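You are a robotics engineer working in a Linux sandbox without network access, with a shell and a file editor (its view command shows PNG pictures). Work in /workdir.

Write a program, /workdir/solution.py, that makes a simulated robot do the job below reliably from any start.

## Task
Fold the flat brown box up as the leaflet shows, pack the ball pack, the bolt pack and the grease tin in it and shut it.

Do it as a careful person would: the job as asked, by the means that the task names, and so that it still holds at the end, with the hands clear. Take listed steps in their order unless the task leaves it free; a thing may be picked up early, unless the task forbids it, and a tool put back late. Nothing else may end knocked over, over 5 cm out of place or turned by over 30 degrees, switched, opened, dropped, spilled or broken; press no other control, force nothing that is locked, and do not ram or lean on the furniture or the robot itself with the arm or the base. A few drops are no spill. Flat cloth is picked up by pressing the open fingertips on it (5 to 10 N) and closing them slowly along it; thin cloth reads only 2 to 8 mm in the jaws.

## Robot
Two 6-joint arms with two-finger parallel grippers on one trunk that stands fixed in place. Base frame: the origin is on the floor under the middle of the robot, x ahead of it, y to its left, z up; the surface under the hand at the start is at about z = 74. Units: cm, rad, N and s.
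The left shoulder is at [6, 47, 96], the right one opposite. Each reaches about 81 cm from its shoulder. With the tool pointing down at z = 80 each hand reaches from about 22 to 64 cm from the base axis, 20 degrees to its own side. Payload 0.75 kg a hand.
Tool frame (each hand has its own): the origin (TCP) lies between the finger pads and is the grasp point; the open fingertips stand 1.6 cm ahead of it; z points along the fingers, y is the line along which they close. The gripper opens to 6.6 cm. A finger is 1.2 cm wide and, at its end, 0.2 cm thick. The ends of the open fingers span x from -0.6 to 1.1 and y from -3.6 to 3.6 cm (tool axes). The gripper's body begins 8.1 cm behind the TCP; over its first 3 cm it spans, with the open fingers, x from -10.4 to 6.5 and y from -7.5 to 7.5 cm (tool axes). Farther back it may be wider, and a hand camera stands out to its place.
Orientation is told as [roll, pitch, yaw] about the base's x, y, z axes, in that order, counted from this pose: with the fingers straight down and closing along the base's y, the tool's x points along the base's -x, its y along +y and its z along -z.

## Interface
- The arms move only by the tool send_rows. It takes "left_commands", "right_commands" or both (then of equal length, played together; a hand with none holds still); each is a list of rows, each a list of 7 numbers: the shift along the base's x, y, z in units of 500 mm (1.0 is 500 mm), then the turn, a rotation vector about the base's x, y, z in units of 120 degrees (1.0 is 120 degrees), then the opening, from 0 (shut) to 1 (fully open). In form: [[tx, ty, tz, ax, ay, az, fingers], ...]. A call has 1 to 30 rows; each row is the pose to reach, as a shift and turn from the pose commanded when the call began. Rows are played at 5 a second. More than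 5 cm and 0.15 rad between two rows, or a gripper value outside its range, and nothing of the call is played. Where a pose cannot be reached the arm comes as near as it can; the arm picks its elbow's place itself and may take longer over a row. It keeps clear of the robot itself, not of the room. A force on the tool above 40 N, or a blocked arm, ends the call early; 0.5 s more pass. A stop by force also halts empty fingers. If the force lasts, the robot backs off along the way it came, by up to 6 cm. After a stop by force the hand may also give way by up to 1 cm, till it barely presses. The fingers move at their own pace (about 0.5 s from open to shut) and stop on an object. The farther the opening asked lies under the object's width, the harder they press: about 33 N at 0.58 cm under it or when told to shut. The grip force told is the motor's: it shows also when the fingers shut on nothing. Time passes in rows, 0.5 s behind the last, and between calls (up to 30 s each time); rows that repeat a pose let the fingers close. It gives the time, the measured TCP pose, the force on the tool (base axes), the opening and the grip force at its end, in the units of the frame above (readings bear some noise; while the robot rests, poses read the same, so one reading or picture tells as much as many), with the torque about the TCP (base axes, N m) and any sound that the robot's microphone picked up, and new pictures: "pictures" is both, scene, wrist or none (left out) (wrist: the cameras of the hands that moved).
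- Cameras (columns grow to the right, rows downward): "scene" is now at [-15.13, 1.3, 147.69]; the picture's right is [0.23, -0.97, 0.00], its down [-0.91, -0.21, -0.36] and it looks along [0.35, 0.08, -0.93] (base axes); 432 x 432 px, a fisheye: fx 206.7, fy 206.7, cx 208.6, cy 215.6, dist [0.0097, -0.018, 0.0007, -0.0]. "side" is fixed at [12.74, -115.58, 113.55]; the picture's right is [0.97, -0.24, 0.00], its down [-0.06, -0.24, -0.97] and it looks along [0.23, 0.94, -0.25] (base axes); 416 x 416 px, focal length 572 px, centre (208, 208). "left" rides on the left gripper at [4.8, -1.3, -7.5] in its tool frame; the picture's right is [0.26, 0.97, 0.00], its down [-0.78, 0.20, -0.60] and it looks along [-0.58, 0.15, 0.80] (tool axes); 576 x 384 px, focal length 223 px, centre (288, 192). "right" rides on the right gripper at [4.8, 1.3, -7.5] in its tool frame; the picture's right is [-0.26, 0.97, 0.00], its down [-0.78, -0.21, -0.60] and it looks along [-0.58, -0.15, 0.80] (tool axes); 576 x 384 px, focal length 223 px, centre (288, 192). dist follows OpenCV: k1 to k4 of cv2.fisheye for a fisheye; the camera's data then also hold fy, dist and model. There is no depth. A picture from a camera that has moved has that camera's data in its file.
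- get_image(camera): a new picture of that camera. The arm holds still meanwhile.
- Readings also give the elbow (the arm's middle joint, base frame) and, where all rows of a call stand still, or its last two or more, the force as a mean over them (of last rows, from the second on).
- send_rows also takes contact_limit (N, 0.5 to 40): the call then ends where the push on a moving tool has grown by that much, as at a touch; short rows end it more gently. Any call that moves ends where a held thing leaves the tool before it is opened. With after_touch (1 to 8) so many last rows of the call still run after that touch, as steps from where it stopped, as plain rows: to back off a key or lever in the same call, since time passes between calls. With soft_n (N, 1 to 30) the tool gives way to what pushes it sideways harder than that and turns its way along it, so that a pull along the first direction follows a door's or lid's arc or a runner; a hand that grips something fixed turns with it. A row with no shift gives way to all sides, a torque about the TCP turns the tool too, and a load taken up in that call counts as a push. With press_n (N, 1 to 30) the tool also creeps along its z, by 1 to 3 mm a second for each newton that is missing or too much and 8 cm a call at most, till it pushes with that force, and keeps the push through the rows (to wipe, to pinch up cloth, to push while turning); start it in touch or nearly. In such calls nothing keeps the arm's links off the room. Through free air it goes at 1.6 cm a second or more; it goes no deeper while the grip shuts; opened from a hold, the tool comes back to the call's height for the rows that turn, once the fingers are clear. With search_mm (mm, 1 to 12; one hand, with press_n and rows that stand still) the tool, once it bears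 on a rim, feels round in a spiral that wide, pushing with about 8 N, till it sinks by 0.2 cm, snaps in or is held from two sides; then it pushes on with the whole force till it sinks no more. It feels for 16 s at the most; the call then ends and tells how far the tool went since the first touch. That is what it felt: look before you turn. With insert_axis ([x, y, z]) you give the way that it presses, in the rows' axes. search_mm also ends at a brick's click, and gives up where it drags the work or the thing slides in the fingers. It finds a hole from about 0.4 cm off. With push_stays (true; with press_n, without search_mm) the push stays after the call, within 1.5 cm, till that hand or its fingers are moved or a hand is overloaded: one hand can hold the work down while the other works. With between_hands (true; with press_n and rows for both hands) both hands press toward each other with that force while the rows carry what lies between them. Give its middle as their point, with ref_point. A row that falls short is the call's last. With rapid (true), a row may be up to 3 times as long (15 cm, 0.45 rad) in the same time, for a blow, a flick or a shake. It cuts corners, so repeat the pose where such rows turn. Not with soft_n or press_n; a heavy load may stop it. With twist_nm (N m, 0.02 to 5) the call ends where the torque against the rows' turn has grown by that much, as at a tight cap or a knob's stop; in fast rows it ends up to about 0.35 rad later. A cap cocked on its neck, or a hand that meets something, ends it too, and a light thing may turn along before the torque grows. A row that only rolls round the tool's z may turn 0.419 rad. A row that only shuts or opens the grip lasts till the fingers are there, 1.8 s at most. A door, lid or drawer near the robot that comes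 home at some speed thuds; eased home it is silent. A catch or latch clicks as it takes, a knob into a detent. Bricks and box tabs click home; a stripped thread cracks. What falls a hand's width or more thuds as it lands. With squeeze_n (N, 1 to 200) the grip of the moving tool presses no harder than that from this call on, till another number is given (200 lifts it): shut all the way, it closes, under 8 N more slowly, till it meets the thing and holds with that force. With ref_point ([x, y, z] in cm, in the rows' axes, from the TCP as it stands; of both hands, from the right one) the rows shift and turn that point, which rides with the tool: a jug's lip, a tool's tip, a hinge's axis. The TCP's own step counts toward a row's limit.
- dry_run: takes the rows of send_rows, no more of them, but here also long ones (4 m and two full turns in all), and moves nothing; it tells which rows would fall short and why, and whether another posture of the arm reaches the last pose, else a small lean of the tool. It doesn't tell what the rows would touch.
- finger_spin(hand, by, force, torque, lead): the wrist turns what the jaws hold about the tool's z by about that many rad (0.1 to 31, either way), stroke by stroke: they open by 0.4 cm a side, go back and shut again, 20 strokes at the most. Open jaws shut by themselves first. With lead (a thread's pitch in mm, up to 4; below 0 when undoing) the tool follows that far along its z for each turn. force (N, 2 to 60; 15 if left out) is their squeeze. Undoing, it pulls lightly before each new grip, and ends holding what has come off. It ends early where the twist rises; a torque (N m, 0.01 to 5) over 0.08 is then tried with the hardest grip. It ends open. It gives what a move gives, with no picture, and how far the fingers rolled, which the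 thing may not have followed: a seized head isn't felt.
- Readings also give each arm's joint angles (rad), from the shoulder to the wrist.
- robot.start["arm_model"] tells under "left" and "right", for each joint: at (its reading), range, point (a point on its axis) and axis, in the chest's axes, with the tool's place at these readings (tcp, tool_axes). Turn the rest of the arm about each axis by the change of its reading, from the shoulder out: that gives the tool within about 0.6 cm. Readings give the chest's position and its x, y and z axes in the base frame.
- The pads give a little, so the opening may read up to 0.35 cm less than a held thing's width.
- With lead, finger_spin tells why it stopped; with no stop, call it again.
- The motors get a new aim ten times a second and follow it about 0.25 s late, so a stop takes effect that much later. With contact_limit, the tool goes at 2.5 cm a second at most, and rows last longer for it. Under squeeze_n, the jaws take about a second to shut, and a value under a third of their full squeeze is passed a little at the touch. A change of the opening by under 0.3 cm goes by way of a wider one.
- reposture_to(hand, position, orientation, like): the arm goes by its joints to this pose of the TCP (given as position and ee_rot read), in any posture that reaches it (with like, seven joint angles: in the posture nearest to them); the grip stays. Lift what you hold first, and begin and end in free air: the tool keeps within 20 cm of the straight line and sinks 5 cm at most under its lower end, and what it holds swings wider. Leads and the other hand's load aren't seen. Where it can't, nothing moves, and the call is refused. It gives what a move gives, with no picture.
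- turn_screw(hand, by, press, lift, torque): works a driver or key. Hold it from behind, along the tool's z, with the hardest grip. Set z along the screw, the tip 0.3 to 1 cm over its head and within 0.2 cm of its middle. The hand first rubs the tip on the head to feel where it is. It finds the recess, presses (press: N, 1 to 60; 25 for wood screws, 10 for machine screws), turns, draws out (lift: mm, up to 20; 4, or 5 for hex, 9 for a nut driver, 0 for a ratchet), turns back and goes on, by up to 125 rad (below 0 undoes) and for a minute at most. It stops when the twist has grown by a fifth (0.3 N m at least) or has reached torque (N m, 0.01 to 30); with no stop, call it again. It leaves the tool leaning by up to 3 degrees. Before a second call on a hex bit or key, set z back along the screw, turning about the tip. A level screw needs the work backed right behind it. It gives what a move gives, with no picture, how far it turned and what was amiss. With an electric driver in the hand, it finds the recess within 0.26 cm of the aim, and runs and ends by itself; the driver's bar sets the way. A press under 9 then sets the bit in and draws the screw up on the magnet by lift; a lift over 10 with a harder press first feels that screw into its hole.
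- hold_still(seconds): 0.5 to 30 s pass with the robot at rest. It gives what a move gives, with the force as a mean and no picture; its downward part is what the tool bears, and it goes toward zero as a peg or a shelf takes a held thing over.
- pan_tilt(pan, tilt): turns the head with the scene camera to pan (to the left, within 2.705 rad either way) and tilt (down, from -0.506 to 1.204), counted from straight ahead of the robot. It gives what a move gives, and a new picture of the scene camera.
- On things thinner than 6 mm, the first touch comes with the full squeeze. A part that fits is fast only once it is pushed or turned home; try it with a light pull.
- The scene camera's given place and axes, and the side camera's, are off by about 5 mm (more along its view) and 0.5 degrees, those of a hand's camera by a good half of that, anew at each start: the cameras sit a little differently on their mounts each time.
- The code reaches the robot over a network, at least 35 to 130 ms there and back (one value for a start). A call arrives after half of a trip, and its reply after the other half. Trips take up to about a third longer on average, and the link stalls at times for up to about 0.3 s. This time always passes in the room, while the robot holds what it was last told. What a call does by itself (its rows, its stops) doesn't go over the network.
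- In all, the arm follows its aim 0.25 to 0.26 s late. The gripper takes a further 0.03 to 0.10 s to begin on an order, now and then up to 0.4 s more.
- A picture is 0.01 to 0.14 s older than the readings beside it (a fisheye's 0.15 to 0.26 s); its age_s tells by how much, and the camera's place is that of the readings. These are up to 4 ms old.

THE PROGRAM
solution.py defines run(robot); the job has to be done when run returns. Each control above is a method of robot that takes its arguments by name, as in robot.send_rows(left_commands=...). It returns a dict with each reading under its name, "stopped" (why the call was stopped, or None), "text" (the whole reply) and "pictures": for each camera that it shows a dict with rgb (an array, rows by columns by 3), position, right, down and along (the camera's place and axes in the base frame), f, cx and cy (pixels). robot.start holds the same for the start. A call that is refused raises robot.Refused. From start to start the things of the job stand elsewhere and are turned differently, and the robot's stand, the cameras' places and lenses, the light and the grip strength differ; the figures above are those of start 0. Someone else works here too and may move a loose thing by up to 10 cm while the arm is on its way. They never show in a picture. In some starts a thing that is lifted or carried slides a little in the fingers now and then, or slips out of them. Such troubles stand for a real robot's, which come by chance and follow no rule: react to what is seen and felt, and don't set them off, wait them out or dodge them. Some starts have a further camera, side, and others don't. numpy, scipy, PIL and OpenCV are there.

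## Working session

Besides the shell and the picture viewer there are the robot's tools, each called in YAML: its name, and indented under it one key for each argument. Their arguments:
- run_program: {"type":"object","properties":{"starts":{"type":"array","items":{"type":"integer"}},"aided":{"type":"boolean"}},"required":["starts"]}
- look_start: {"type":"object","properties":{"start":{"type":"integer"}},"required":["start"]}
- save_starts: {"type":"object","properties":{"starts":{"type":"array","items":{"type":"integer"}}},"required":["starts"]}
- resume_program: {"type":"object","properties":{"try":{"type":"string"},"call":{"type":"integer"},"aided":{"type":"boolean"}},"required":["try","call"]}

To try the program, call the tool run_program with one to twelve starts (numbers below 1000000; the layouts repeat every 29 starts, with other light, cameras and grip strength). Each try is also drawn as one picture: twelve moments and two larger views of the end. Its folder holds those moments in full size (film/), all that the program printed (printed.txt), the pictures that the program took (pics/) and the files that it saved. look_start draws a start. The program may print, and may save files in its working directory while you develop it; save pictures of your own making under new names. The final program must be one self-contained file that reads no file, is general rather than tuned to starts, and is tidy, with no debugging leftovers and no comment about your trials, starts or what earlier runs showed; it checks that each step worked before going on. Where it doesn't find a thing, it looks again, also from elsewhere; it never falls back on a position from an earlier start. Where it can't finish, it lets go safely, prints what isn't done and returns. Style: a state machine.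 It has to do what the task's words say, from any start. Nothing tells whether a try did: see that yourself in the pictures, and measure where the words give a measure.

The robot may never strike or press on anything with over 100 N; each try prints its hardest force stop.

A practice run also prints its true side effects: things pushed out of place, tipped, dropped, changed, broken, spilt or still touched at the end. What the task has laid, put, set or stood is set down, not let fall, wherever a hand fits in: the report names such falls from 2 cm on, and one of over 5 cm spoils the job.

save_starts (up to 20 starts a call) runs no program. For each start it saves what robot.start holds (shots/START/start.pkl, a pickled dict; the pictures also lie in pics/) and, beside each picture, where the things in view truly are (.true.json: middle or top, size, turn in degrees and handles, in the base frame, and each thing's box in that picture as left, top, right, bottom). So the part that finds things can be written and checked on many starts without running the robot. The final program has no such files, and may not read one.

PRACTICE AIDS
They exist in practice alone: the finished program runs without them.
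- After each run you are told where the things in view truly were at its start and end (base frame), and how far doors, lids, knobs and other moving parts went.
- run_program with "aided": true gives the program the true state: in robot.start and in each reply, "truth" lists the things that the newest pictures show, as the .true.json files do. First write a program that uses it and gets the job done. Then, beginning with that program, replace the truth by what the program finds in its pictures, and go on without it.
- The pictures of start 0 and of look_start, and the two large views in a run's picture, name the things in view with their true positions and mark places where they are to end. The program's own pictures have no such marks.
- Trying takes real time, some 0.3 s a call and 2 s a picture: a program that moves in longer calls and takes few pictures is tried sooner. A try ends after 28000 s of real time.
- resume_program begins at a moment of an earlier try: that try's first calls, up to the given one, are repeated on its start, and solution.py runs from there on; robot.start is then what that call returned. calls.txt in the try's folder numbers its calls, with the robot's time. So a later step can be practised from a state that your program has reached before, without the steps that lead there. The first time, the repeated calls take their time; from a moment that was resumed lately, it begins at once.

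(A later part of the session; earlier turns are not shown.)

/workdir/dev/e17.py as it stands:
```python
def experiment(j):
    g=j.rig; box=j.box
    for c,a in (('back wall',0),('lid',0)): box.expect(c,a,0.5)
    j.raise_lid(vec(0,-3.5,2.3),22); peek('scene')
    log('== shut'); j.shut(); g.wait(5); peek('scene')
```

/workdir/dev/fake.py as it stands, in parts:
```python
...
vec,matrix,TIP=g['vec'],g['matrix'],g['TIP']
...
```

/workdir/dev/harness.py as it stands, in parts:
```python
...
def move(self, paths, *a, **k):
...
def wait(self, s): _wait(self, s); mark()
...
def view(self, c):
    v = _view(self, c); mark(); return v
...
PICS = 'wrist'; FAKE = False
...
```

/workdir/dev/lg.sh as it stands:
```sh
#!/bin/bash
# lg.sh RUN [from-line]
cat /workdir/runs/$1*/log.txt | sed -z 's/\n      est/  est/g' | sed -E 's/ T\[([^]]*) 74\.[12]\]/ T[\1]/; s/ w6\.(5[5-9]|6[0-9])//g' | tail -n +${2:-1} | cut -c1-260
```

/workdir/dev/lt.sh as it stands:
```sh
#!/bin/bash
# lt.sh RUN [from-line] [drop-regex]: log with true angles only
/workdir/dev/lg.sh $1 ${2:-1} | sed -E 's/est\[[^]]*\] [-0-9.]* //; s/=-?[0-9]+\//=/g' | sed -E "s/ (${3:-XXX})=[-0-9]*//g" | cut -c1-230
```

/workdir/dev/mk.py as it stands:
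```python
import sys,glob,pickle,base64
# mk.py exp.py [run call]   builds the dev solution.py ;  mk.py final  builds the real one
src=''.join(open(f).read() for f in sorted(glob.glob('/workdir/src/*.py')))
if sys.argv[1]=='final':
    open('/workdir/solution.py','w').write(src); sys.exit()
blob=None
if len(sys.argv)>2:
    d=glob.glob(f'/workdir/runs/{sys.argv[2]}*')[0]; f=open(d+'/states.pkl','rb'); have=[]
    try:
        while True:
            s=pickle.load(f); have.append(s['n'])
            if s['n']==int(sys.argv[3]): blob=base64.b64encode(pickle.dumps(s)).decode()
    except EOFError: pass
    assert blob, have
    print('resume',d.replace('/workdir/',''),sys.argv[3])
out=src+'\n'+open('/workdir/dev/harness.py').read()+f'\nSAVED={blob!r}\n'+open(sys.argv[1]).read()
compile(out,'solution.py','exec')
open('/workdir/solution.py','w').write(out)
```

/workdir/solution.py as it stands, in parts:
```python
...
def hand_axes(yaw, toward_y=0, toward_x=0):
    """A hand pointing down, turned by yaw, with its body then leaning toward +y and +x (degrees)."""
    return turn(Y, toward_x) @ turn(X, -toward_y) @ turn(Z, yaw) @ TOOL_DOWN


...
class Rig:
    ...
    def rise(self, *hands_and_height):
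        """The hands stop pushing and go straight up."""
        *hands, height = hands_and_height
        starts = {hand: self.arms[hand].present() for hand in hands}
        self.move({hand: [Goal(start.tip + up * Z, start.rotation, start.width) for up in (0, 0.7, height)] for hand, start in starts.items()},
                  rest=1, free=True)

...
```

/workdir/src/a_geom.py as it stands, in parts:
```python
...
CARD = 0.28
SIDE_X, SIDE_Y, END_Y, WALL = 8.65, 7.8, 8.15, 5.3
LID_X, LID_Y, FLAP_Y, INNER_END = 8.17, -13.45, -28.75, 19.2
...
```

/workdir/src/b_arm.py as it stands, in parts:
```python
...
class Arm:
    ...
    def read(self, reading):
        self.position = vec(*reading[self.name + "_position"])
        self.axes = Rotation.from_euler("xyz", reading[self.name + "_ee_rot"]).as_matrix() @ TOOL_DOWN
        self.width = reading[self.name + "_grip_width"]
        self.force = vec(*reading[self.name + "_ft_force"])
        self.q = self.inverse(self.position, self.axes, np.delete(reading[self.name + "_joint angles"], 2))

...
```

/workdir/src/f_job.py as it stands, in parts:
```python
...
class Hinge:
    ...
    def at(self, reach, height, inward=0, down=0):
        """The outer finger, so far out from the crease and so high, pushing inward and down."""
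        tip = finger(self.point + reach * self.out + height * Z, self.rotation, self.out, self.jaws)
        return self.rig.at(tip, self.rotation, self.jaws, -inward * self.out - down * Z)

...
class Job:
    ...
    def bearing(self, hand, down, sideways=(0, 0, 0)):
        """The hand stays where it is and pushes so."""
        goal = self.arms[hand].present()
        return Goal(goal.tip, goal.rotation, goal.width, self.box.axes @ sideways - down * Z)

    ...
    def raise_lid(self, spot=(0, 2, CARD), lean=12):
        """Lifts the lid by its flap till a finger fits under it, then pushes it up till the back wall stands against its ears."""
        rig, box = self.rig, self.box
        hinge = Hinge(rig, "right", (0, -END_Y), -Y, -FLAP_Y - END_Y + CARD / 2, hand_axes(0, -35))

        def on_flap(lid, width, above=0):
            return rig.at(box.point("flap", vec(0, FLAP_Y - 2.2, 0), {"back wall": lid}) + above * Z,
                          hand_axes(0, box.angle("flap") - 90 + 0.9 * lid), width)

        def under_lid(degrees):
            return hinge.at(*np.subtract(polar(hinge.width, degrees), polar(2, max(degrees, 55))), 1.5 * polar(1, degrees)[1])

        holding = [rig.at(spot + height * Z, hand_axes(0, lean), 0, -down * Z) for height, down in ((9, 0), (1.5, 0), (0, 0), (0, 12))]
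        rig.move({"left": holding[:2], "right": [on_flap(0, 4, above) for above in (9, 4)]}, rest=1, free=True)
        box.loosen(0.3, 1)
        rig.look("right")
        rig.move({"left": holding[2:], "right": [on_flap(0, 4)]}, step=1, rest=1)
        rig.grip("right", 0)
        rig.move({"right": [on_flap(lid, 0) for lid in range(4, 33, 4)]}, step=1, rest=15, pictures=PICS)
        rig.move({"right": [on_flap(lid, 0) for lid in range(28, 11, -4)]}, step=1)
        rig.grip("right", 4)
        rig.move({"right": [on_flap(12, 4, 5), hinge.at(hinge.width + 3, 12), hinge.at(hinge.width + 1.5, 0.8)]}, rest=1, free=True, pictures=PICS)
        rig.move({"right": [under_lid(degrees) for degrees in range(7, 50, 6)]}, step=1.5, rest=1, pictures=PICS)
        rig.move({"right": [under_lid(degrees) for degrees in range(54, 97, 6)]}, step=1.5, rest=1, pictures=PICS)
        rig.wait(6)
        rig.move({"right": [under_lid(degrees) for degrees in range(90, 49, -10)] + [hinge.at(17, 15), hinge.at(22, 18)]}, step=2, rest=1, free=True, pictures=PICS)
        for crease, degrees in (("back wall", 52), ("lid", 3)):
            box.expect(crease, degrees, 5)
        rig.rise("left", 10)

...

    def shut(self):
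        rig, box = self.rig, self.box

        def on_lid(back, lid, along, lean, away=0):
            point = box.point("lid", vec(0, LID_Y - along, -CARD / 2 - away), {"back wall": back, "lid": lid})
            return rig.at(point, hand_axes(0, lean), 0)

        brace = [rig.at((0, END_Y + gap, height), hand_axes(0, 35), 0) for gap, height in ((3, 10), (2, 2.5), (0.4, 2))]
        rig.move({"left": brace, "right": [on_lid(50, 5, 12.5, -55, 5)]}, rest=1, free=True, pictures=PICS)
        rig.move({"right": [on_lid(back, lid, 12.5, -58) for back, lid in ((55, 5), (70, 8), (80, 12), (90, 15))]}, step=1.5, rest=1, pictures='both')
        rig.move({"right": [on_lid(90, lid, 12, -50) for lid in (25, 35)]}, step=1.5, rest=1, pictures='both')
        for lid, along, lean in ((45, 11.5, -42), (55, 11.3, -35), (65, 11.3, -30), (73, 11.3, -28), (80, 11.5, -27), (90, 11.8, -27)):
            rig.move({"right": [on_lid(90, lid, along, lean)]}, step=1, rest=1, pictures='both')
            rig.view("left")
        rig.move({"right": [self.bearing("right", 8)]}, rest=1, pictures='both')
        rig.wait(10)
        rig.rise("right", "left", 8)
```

resume_program:
  try: "runs/034_start2"
  call: 354
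  aided: true

```text
start 2: the program ran to its end; ended at 701 s after 16 calls; force stops 1, the hardest at 42 N; side effects: kit box roll is still touched; kit box flap is still touched; picture: runs/036_start2/film.png
truly, at the start (base frame, cm): flat brown box middle [40.1, -5.7, 74.1], turned -174.0 degrees; ball pack middle [46.1, 25.2, 75.0], turned -84.0 degrees; flat brown box inside top [40.1, -5.9, 74.3], turned -174.0 degrees; bolt pack middle [58.5, 23.0, 75.0], turned -61.0 degrees; grease tin middle [33.4, 19.5, 75.0], turned -3.0 degrees; flat brown box right side middle [28.9, -6.8, 74.1], turned to -0.0 degrees (shut 90.0, open 0.0); flat brown box right front ear middle [27.8, 3.9, 74.1], turned to -0.0 degrees (shut 90.0, open 0.0); flat brown box right back ear middle [29.9, -17.5, 74.1], turned to 0.0 degrees (shut 90.0, open 0.0); flat brown box front wall middle [39.1, 5.1, 74.1], turned to -0.0 degrees (shut 90.0, open 0.0); flat brown box back wall middle [41.2, -16.5, 74.1], turned to -0.0 degrees (shut 90.0, open 0.0); flat brown box wall top middle [38.8, 8.1, 74.1], turned to -0.0 degrees (shut 90.0, open 0.0); flat brown box inner wall middle [38.5, 11.0, 74.1], turned to -0.0 degrees (shut 90.0, open 0.0); flat brown box right lid wing middle [32.1, -28.1, 74.1], turned to 0.0 degrees (shut 90.0, open 0.0); flat brown box left side middle [51.4, -4.6, 74.1], turned to -0.0 degrees (shut 90.0, open 0.0); flat brown box lid middle [42.2, -26.7, 74.1], turned to 0.0 degrees (shut 90.0, open 0.0); flat brown box left front ear middle [50.3, 6.1, 74.1], turned to -0.0 degrees (shut 90.0, open 0.0)
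truly, at the end (base frame, cm): flat brown box middle [38.5, 6.6, 74.1], turned -178.0 degrees; ball pack middle [35.5, 9.0, 75.3], turned -88.0 degrees; flat brown box inside top [38.5, 6.4, 74.3], turned -178.0 degrees; bolt pack middle [41.8, 9.2, 75.3], turned -89.0 degrees; grease tin middle [38.6, 2.9, 75.3], turned -1.0 degrees; flat brown box wall top middle [38.2, 14.4, 79.5], turned to 88.5 degrees (shut 90.0, open 0.0); flat brown box lid flap middle [39.4, -17.3, 87.2], turned to 98.2 degrees (shut 90.0, open 0.0); flat brown box front wall middle [38.2, 14.8, 76.8], turned to 89.5 degrees (shut 90.0, open 0.0); flat brown box inner wall middle [38.2, 14.1, 76.9], turned to 90.8 degrees (shut 90.0, open 0.0); flat brown box lid middle [39.2, -12.4, 81.3], turned to 1.5 degrees (shut 90.0, open 0.0); flat brown box left lid wing middle [47.2, -11.2, 83.1], turned to 92.7 degrees (shut 90.0, open 0.0); flat brown box right lid wing middle [31.0, -11.8, 83.1], turned to 90.1 degrees (shut 90.0, open 0.0); flat brown box left side middle [47.1, 6.9, 76.8], turned to 89.8 degrees (shut 90.0, open 0.0); flat brown box right side middle [29.8, 6.3, 76.8], turned to 89.4 degrees (shut 90.0, open 0.0); flat brown box left back ear middle [44.5, -1.2, 76.8], turned to 86.4 degrees (shut 90.0, open 0.0); flat brown box right back ear middle [33.0, -1.7, 76.8], turned to 85.4 degrees (shut 90.0, open 0.0)
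truly, parts that move: flat brown box right side turns from 90 (shut) to 0 (open) degrees: -0 at the start, -0 to 89.8 on the way, 89.4 at the end; flat brown box right front ear turns from 90 (shut) to 0 (open) degrees: -0 at the start, -0 to -0 on the way, -0 at the end; flat brown box right back ear turns from 90 (shut) to 0 (open) degrees: 0 at the start, 0 to 89.3 on the way, 85.4 at the end; flat brown box front wall turns from 90 (shut) to 0 (open) degrees: -0 at the start, -0 to 89.5 on the way, 89.5 at the end; flat brown box back wall turns from 90 (shut) to 0 (open) degrees: -0 at the start, -0 to 85 on the way, 37.8 at the end; flat brown box wall top turns from 90 (shut) to 0 (open) degrees: -0 at the start, -0 to 88.8 on the way, 88.5 at the end; flat brown box inner wall turns from 90 (shut) to 0 (open) degrees: -0 at the start, -0 to 90.8 on the way, 90.8 at the end; flat brown box right lid wing turns from 90 (shut) to 0 (open) degrees: 0 at the start, 0 to 90.2 on the way, 90.1 at the end
```

```bash
cd /workdir && dev/lt.sh 036 1 'FS|NS|FFE|NFE|WT|IW'; ls runs/036_start2/pics | head -50; cat runs/036_start2/printed.txt | tail
```

```text
355 t=657 |l [-0.21 -3.71 3.87] d[-0.21 -0.21 0.07] e0.6 F[-1 -1 2] w0.00 |r [-0.01 -28.24 6.32] d[-0.01 0.09 0.02] e0.3 F[0 -0 2] w3.99
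356 see right 0.87/33 T[37.4 5.5] 3 FBE=85 NBE=84 FW=90 FW=93 NW=90 flap=100
357 t=660 |l [0.08 -3.30 2.32] d[0.01 0.06 0.02] e0.7 F[-1 -1 13] w0.00 |r [-0.04 -28.36 2.32] d[-0.04 -0.02 0.02] e0.3 F[0 1 2] w3.99
358 t=661 |r [-0.03 -28.04 2.26] d[-0.03 0.30 -0.05] e0.5 F[1 4 1] w0.20
360 t=669 |r [-0.11 -23.85 12.49] d[-0.11 0.28 -0.18] e0.3 F[-4 -5 -0] w0.19  T[37.4 5.4] 2 FBE=85 NBE=84 FW=90 BW=22 lid=12 FW=93 NW=90 flap=94
361 t=671 |r [-0.10 -27.16 6.42] d[-0.10 0.28 -0.04] e0.3 F[5 7 -3] w0.19
362 t=673 |r [0.00 -27.47 6.38] d[0.00 -0.03 -0.08] e0.2 F[5 4 -3] w3.96
363 t=677 |r [0.05 -27.86 2.63] d[0.05 -0.18 -0.06] e0.4 F[-3 -1 3]  T[37.4 5.4] 2 FBE=85 NBE=84 FW=90 BW=5 FW=93 NW=90 flap=98
364 t=681 |r [0.01 -17.84 15.82] d[0.01 0.07 -0.08] e0.1 F[0 -1 -4]  T[37.4 5.5] 2 FBE=86 NBE=86 FW=90 BW=38 lid=14 FW=93 NW=90 flap=98
365 t=685 |r [0.04 -3.66 20.35] d[0.04 -0.17 -0.18] e0.3 F[-7 -10 1]  T[37.4 5.5] 2 FBE=89 NBE=89 FW=90 BW=85 lid=14 FW=93 NW=90 flap=98
367 t=696 |r [-0.02 -27.29 19.93] d[-0.02 0.15 0.04] e0.4 F[5 3 -0]  T[37.4 5.5] 2 FBE=86 NBE=86 FW=90 BW=38 lid=2 FW=93 NW=90 flap=98
368 t=698 |l [0.23 -3.16 12.08] d[0.16 0.20 -0.22] e0.8 F[1 -2 -3] w0.00
369 peek scene T[37.4 5.5] 2 FBE=86 NBE=86 FW=90 BW=38 lid=2 FW=93 NW=90 flap=98
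== shut
370   ! stops so far: 1, the hardest at 42 N
370   ! stopped in row 12 (left hand): the force on the tool passed its limit at 42 N (the readings are from after the stop); the commanded pose is now the measured one
370 STOP stopped in row 12 (left hand): the force on the tool passed its limit at 42 N (the readings are from after the stop); the commanded pose is now the measured one
370 t=701 |l [1.47 9.33 5.65] d[0.00 0.00 0.00] e0.0 F[2 -1 0] w0.00 |r [0.84 -24.12 11.45] d[0.00 0.00 0.00] e0.0 F[-0 -1 0] w0.03  T[38.5 6.6] 2 FBE=86 NBE=85 FW=90 BW=38 l
Traceback (most recent call last):
  File "solution.py", line 1309, in run
    try: experiment(j)
         ~~~~~~~~~~^^^
  File "solution.py", line 1325, in experiment
    log('== shut'); j.shut(); g.wait(5); peek('scene')
                    ~~~~~~^^
  File "solution.py", line 1195, in shut
    rig.move({"left": brace, "right": [on_lid(50, 5, 12.5, -55, 5)]}, rest=1, free=True, pictures=PICS)
    ~~~~~~~~^^^^^^^^^^^^^^^^^^^^^^^^^^^^^^^^^^^^^^^^^^^^^^^^^^^^^^^^^^^^^^^^^^^^^^^^^^^^^^^^^^^^^^^^^^^
  File "solution.py", line 1270, in move
    try: return _move(self, paths, *a, **k)
                ~~~~~^^^^^^^^^^^^^^^^^^^^^^
  File "solution.py", line 668, in move
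    raise Trouble(stop)
<run_path>.Trouble: stopped in row 12 (left hand): the force on the tool passed its limit at 42 N (the readings are from after the stop); the commanded pose is now the measured one

END 370 t=701 T[38.5 6.6] 2 FBE=86 NBE=85 FW=90 BW=38 lid=2 FW=93 NW=90 flap=98
406_right.json
406_right.png
410_right.json
410_right.png
413_right.json
413_right.png
414_right.json
414_right.png
415_right.json
415_right.png
418_right.json
418_right.png
420_scene.json
420_scene.png
421_left.json
421_left.png
421_right.json
421_right.png
```

View /workdir/runs/036_start2/film.png

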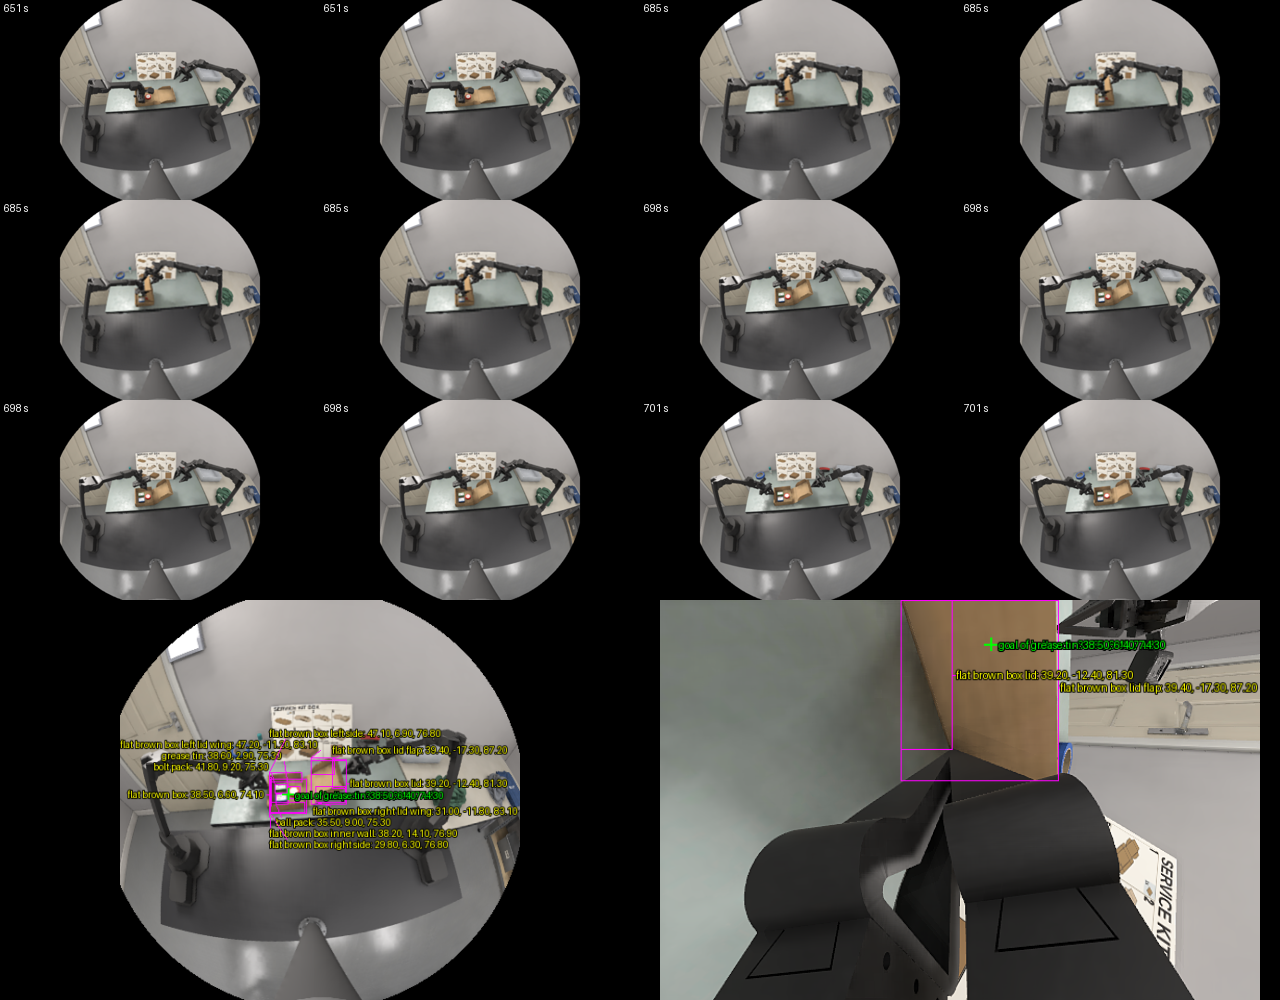

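```bash
cd /workdir && python3 - <<'E'
import re
p='src/f_job.py'; s=open(p).read()
i=s.index("    def shut(self):")
s=s[:i]+'''    def shut(self):
        rig, box = self.rig, self.box

        def on_lid(back, lid, along, lean, away=0):
            point = box.point("lid", vec(0, LID_Y - along, -CARD / 2 - away), {"back wall": back, "lid": lid})
            return rig.at(point, hand_axes(0, lean), 0)

        brace = [rig.at((0, END_Y + gap, height), hand_axes(0, 35), 0) for gap, height in ((3, 10), (2, 2.5), (0.4, 2))]
        rig.move({"left": brace, "right": [on_lid(38, 2, 23, -50, 0), on_lid(38, 2, 19, -60, 4), on_lid(38, 2, 13.5, -60, 3)]}, rest=1, free=True, pictures=PICS)
        rig.move({"right": [on_lid(back, lid, 13.3, -60) for back, lid in ((40, 2), (55, 7), (70, 11), (80, 13), (88, 16))]}, step=1.5, rest=1, pictures='both')
        rig.move({"right": [on_lid(90, lid, 12.5, -52) for lid in (25, 35)]}, step=1.5, rest=1, pictures='both')
        for lid, along, lean in ((45, 11.5, -42), (55, 11.3, -35), (65, 11.3, -30), (73, 11.3, -28), (80, 11.5, -27), (90, 11.8, -27)):
            rig.move({"right": [on_lid(90, lid, along, lean)]}, step=1, rest=1, pictures='both')
            rig.view("left")
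        rig.move({"right": [self.bearing("right", 8)]}, rest=1, pictures='both')
        rig.wait(10)
        rig.rise("right", "left", 8)
'''
s=s.replace('(("back wall", 52), ("lid", 3))','(("back wall", 38), ("lid", 2))')
open(p,'w').write(s)
E
python3 dev/mk.py dev/e17.py 034 354 && python3 dev/fake.py 2 2>&1 | tail -20
```

```text
resume runs/034_start2 354
== shut
WARN 371 right box flap=0.9
END 389 t=85 est[37.6 5.5] 1.1 T[37.6 5.4 74.1] 1 FS=91/90 NS=90/90 FFE=90/90 NFE=89/90 FBE=84/85 NBE=85/84 FW=89/90 WT=90/89 IW=90/90 BW=38/0 FW=93/94 NW=90/91 flap=101/100
```

resume_program:
  try: "runs/034_start2"
  call: 354
  aided: true

```text
start 2: the program ran to its end; ended at 736 s after 35 calls; force stops 0; side effects: kit box lid is still touched; picture: runs/037_start2/film.png
truly, at the start (base frame, cm): flat brown box middle [40.1, -5.7, 74.1], turned -174.0 degrees; ball pack middle [46.1, 25.2, 75.0], turned -84.0 degrees; flat brown box inside top [40.1, -5.9, 74.3], turned -174.0 degrees; bolt pack middle [58.5, 23.0, 75.0], turned -61.0 degrees; grease tin middle [33.4, 19.5, 75.0], turned -3.0 degrees; flat brown box right side middle [28.9, -6.8, 74.1], turned to -0.0 degrees (shut 90.0, open 0.0); flat brown box right front ear middle [27.8, 3.9, 74.1], turned to -0.0 degrees (shut 90.0, open 0.0); flat brown box right back ear middle [29.9, -17.5, 74.1], turned to 0.0 degrees (shut 90.0, open 0.0); flat brown box front wall middle [39.1, 5.1, 74.1], turned to -0.0 degrees (shut 90.0, open 0.0); flat brown box back wall middle [41.2, -16.5, 74.1], turned to -0.0 degrees (shut 90.0, open 0.0); flat brown box wall top middle [38.8, 8.1, 74.1], turned to -0.0 degrees (shut 90.0, open 0.0); flat brown box inner wall middle [38.5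, 11.0, 74.1], turned to -0.0 degrees (shut 90.0, open 0.0); flat brown box right lid wing middle [32.1, -28.1, 74.1], turned to 0.0 degrees (shut 90.0, open 0.0); flat brown box left side middle [51.4, -4.6, 74.1], turned to -0.0 degrees (shut 90.0, open 0.0); flat brown box lid middle [42.2, -26.7, 74.1], turned to 0.0 degrees (shut 90.0, open 0.0); flat brown box left front ear middle [50.3, 6.1, 74.1], turned to -0.0 degrees (shut 90.0, open 0.0)
truly, at the end (base frame, cm): flat brown box middle [37.4, 5.1, 74.1], turned -178.0 degrees; ball pack middle [34.5, 7.7, 75.3], turned -88.0 degrees; flat brown box inside top [37.4, 5.0, 74.3], turned -178.0 degrees; bolt pack middle [40.7, 8.0, 75.3], turned -89.0 degrees; grease tin middle [37.4, 1.6, 75.3], turned 0.0 degrees; flat brown box lid flap middle [37.2, 9.9, 86.0], turned to 100.5 degrees (shut 90.0, open 0.0); flat brown box wall top middle [37.1, 13.0, 79.5], turned to 88.5 degrees (shut 90.0, open 0.0); flat brown box lid middle [37.5, 2.7, 83.7], turned to 62.7 degrees (shut 90.0, open 0.0); flat brown box front wall middle [37.1, 13.3, 76.8], turned to 89.5 degrees (shut 90.0, open 0.0); flat brown box inner wall middle [37.1, 12.6, 76.9], turned to 90.8 degrees (shut 90.0, open 0.0); flat brown box left lid wing middle [45.6, 4.5, 82.2], turned to 92.6 degrees (shut 90.0, open 0.0); flat brown box right lid wing middle [29.3, 3.8, 82.2], turned to 90.1 degrees (shut 90.0, open 0.0); flat brown box left side middle [46.1, 5.5, 76.8], turned to 89.8 degrees (shut 90.0, open 0.0); flat brown box right side middle [28.8, 4.8, 76.8], turned to 89.6 degrees (shut 90.0, open 0.0); flat brown box back wall middle [37.8, -3.3, 76.8], turned to 83.2 degrees (shut 90.0, open 0.0); flat brown box left back ear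 middle [43.5, -2.5, 76.8], turned to 89.2 degrees (shut 90.0, open 0.0)
truly, parts that move: flat brown box right side turns from 90 (shut) to 0 (open) degrees: -0 at the start, -0 to 89.8 on the way, 89.6 at the end; flat brown box right front ear turns from 90 (shut) to 0 (open) degrees: -0 at the start, -0 to -0 on the way, -0 at the end; flat brown box right back ear turns from 90 (shut) to 0 (open) degrees: 0 at the start, 0 to 89.2 on the way, 85.4 at the end; flat brown box front wall turns from 90 (shut) to 0 (open) degrees: -0 at the start, -0 to 89.5 on the way, 89.5 at the end; flat brown box back wall turns from 90 (shut) to 0 (open) degrees: -0 at the start, -0 to 90.5 on the way, 83.2 at the end; flat brown box wall top turns from 90 (shut) to 0 (open) degrees: -0 at the start, -0 to 88.8 on the way, 88.5 at the end; flat brown box inner wall turns from 90 (shut) to 0 (open) degrees: -0 at the start, -0 to 90.8 on the way, 90.8 at the end; flat brown box right lid wing turns from 90 (shut) to 0 (open) degrees: 0 at the start, 0 to 90.2 on the way, 90.1 at the end
```

```bash
cd /workdir && dev/lt.sh 037 15 'FS|NS|FFE|NFE|WT|IW|FBE|NBE'; ls runs/037_start2/pics | tr '\n' ' '
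```

```text
370 t=702 |l [0.12 8.66 2.04] d[0.12 0.11 0.04] e0.2 F[-3 3 2] w0.00 |r [-0.07 -24.69 9.55] d[-0.07 -0.00 -0.13] e0.5 F[-3 -2 2] w0.00  T[37.4 5.4] 2 FW=90 BW=3
371 t=706 |r [0.06 -5.42 18.25] d[0.06 -0.16 -0.12] e0.5 F[-4 -5 0] w0.00  T[37.4 5.3] 2 FW=90 BW=90 lid=12 FW=93 NW=90 flap=98
372 t=708 |r [0.19 -1.23 15.81] d[0.19 -0.14 0.05] e0.5 F[-5 -5 2] w0.00  T[37.4 5.3] 2 FW=90 BW=90 lid=34 FW=93 NW=90 flap=98
373 t=709 |r [0.19 -0.23 13.82] d[0.19 -0.11 0.15] e0.3 F[-4 -5 2] w0.00  T[37.4 5.3] 2 FW=90 BW=90 lid=43 FW=93 NW=90 flap=98
375 t=711 |r [0.18 0.92 12.28] d[0.18 -0.10 0.24] e0.6 F[-5 -6 2] w0.00  T[37.4 5.2] 2 FW=90 BW=90 lid=53 FW=93 NW=90 flap=98
377 t=712 |r [0.17 1.93 10.52] d[0.17 -0.10 0.17] e0.4 F[-4 -5 2] w0.00  T[37.4 5.2] 2 FW=90 BW=90 lid=64 FW=93 NW=90 flap=98
379 t=714 |r [0.16 2.49 8.99] d[0.16 -0.13 0.11] e0.5 F[-6 -8 1] w0.00  T[37.4 5.2] 2 FW=90 BW=90 lid=72 FW=93 NW=90 flap=98
381 t=715 |r [0.18 2.93 7.59] d[0.18 -0.22 0.01] e0.4 F[-5 -8 2] w0.00  T[37.4 5.2] 2 FW=90 BW=90 lid=80 FW=93 NW=90 flap=98
383 t=716 |r [0.28 3.41 5.70] d[0.28 -0.24 0.12] e0.2 F[-5 -8 3] w0.00  T[37.4 5.2] 2 FW=90 BW=90 lid=90 FW=93 NW=90 flap=98
385 t=718 |r [0.24 3.32 5.11] d[0.24 -0.33 -0.47] e1.3 F[-2 -4 6] w0.00  T[37.4 5.2] 2 FW=90 BW=90 lid=92 FW=93 NW=90 flap=100
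387 t=730 |r [0.24 3.55 13.65] d[0.24 -0.10 0.07] e0.6 F[1 -1 -3] w0.00 |l [0.10 8.60 9.93] d[-0.01 -0.06 -0.11] e0.2 F[-0 0 -4] w0.00
389 peek scene T[37.4 5.1] 2 FW=90 BW=83 lid=63 FW=93 NW=90 flap=100
END 389 t=736 T[37.4 5.1] 2 FW=90 BW=83 lid=63 FW=93 NW=90 flap=100
406_right.json 406_right.png 410_right.json 410_right.png 413_right.json 413_right.png 414_right.json 414_right.png 415_right.json 415_right.png 418_right.json 418_right.png 420_scene.json 420_scene.png 421_left.json 421_left.png 421_right.json 421_right.png 422_right.json 422_right.png 422_scene.json 422_scene.png 423_right.json 423_right.png 423_scene.json 423_scene.png 424_right.json 424_right.png 424_scene.json 424_scene.png 425_left.json 425_left.png 426_right.json 426_right.png 426_scene.json 426_scene.png 427_left.json 427_left.png 428_right.json 428_right.png 428_scene.json 428_scene.png 429_left.json 429_left.png 430_right.json 430_right.png 430_scene.json 430_scene.png 431_left.json 431_left.png 432_right.json 432_right.png 432_scene.json 432_scene.png 433_left.json 433_left.png 434_right.json 434_right.png 434_scene.json 434_scene.png 435_left.json 435_left.png 436_right.json 436_right.png 436_scene.json 436_scene.png 440_scene.json 440_scene.png 
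```

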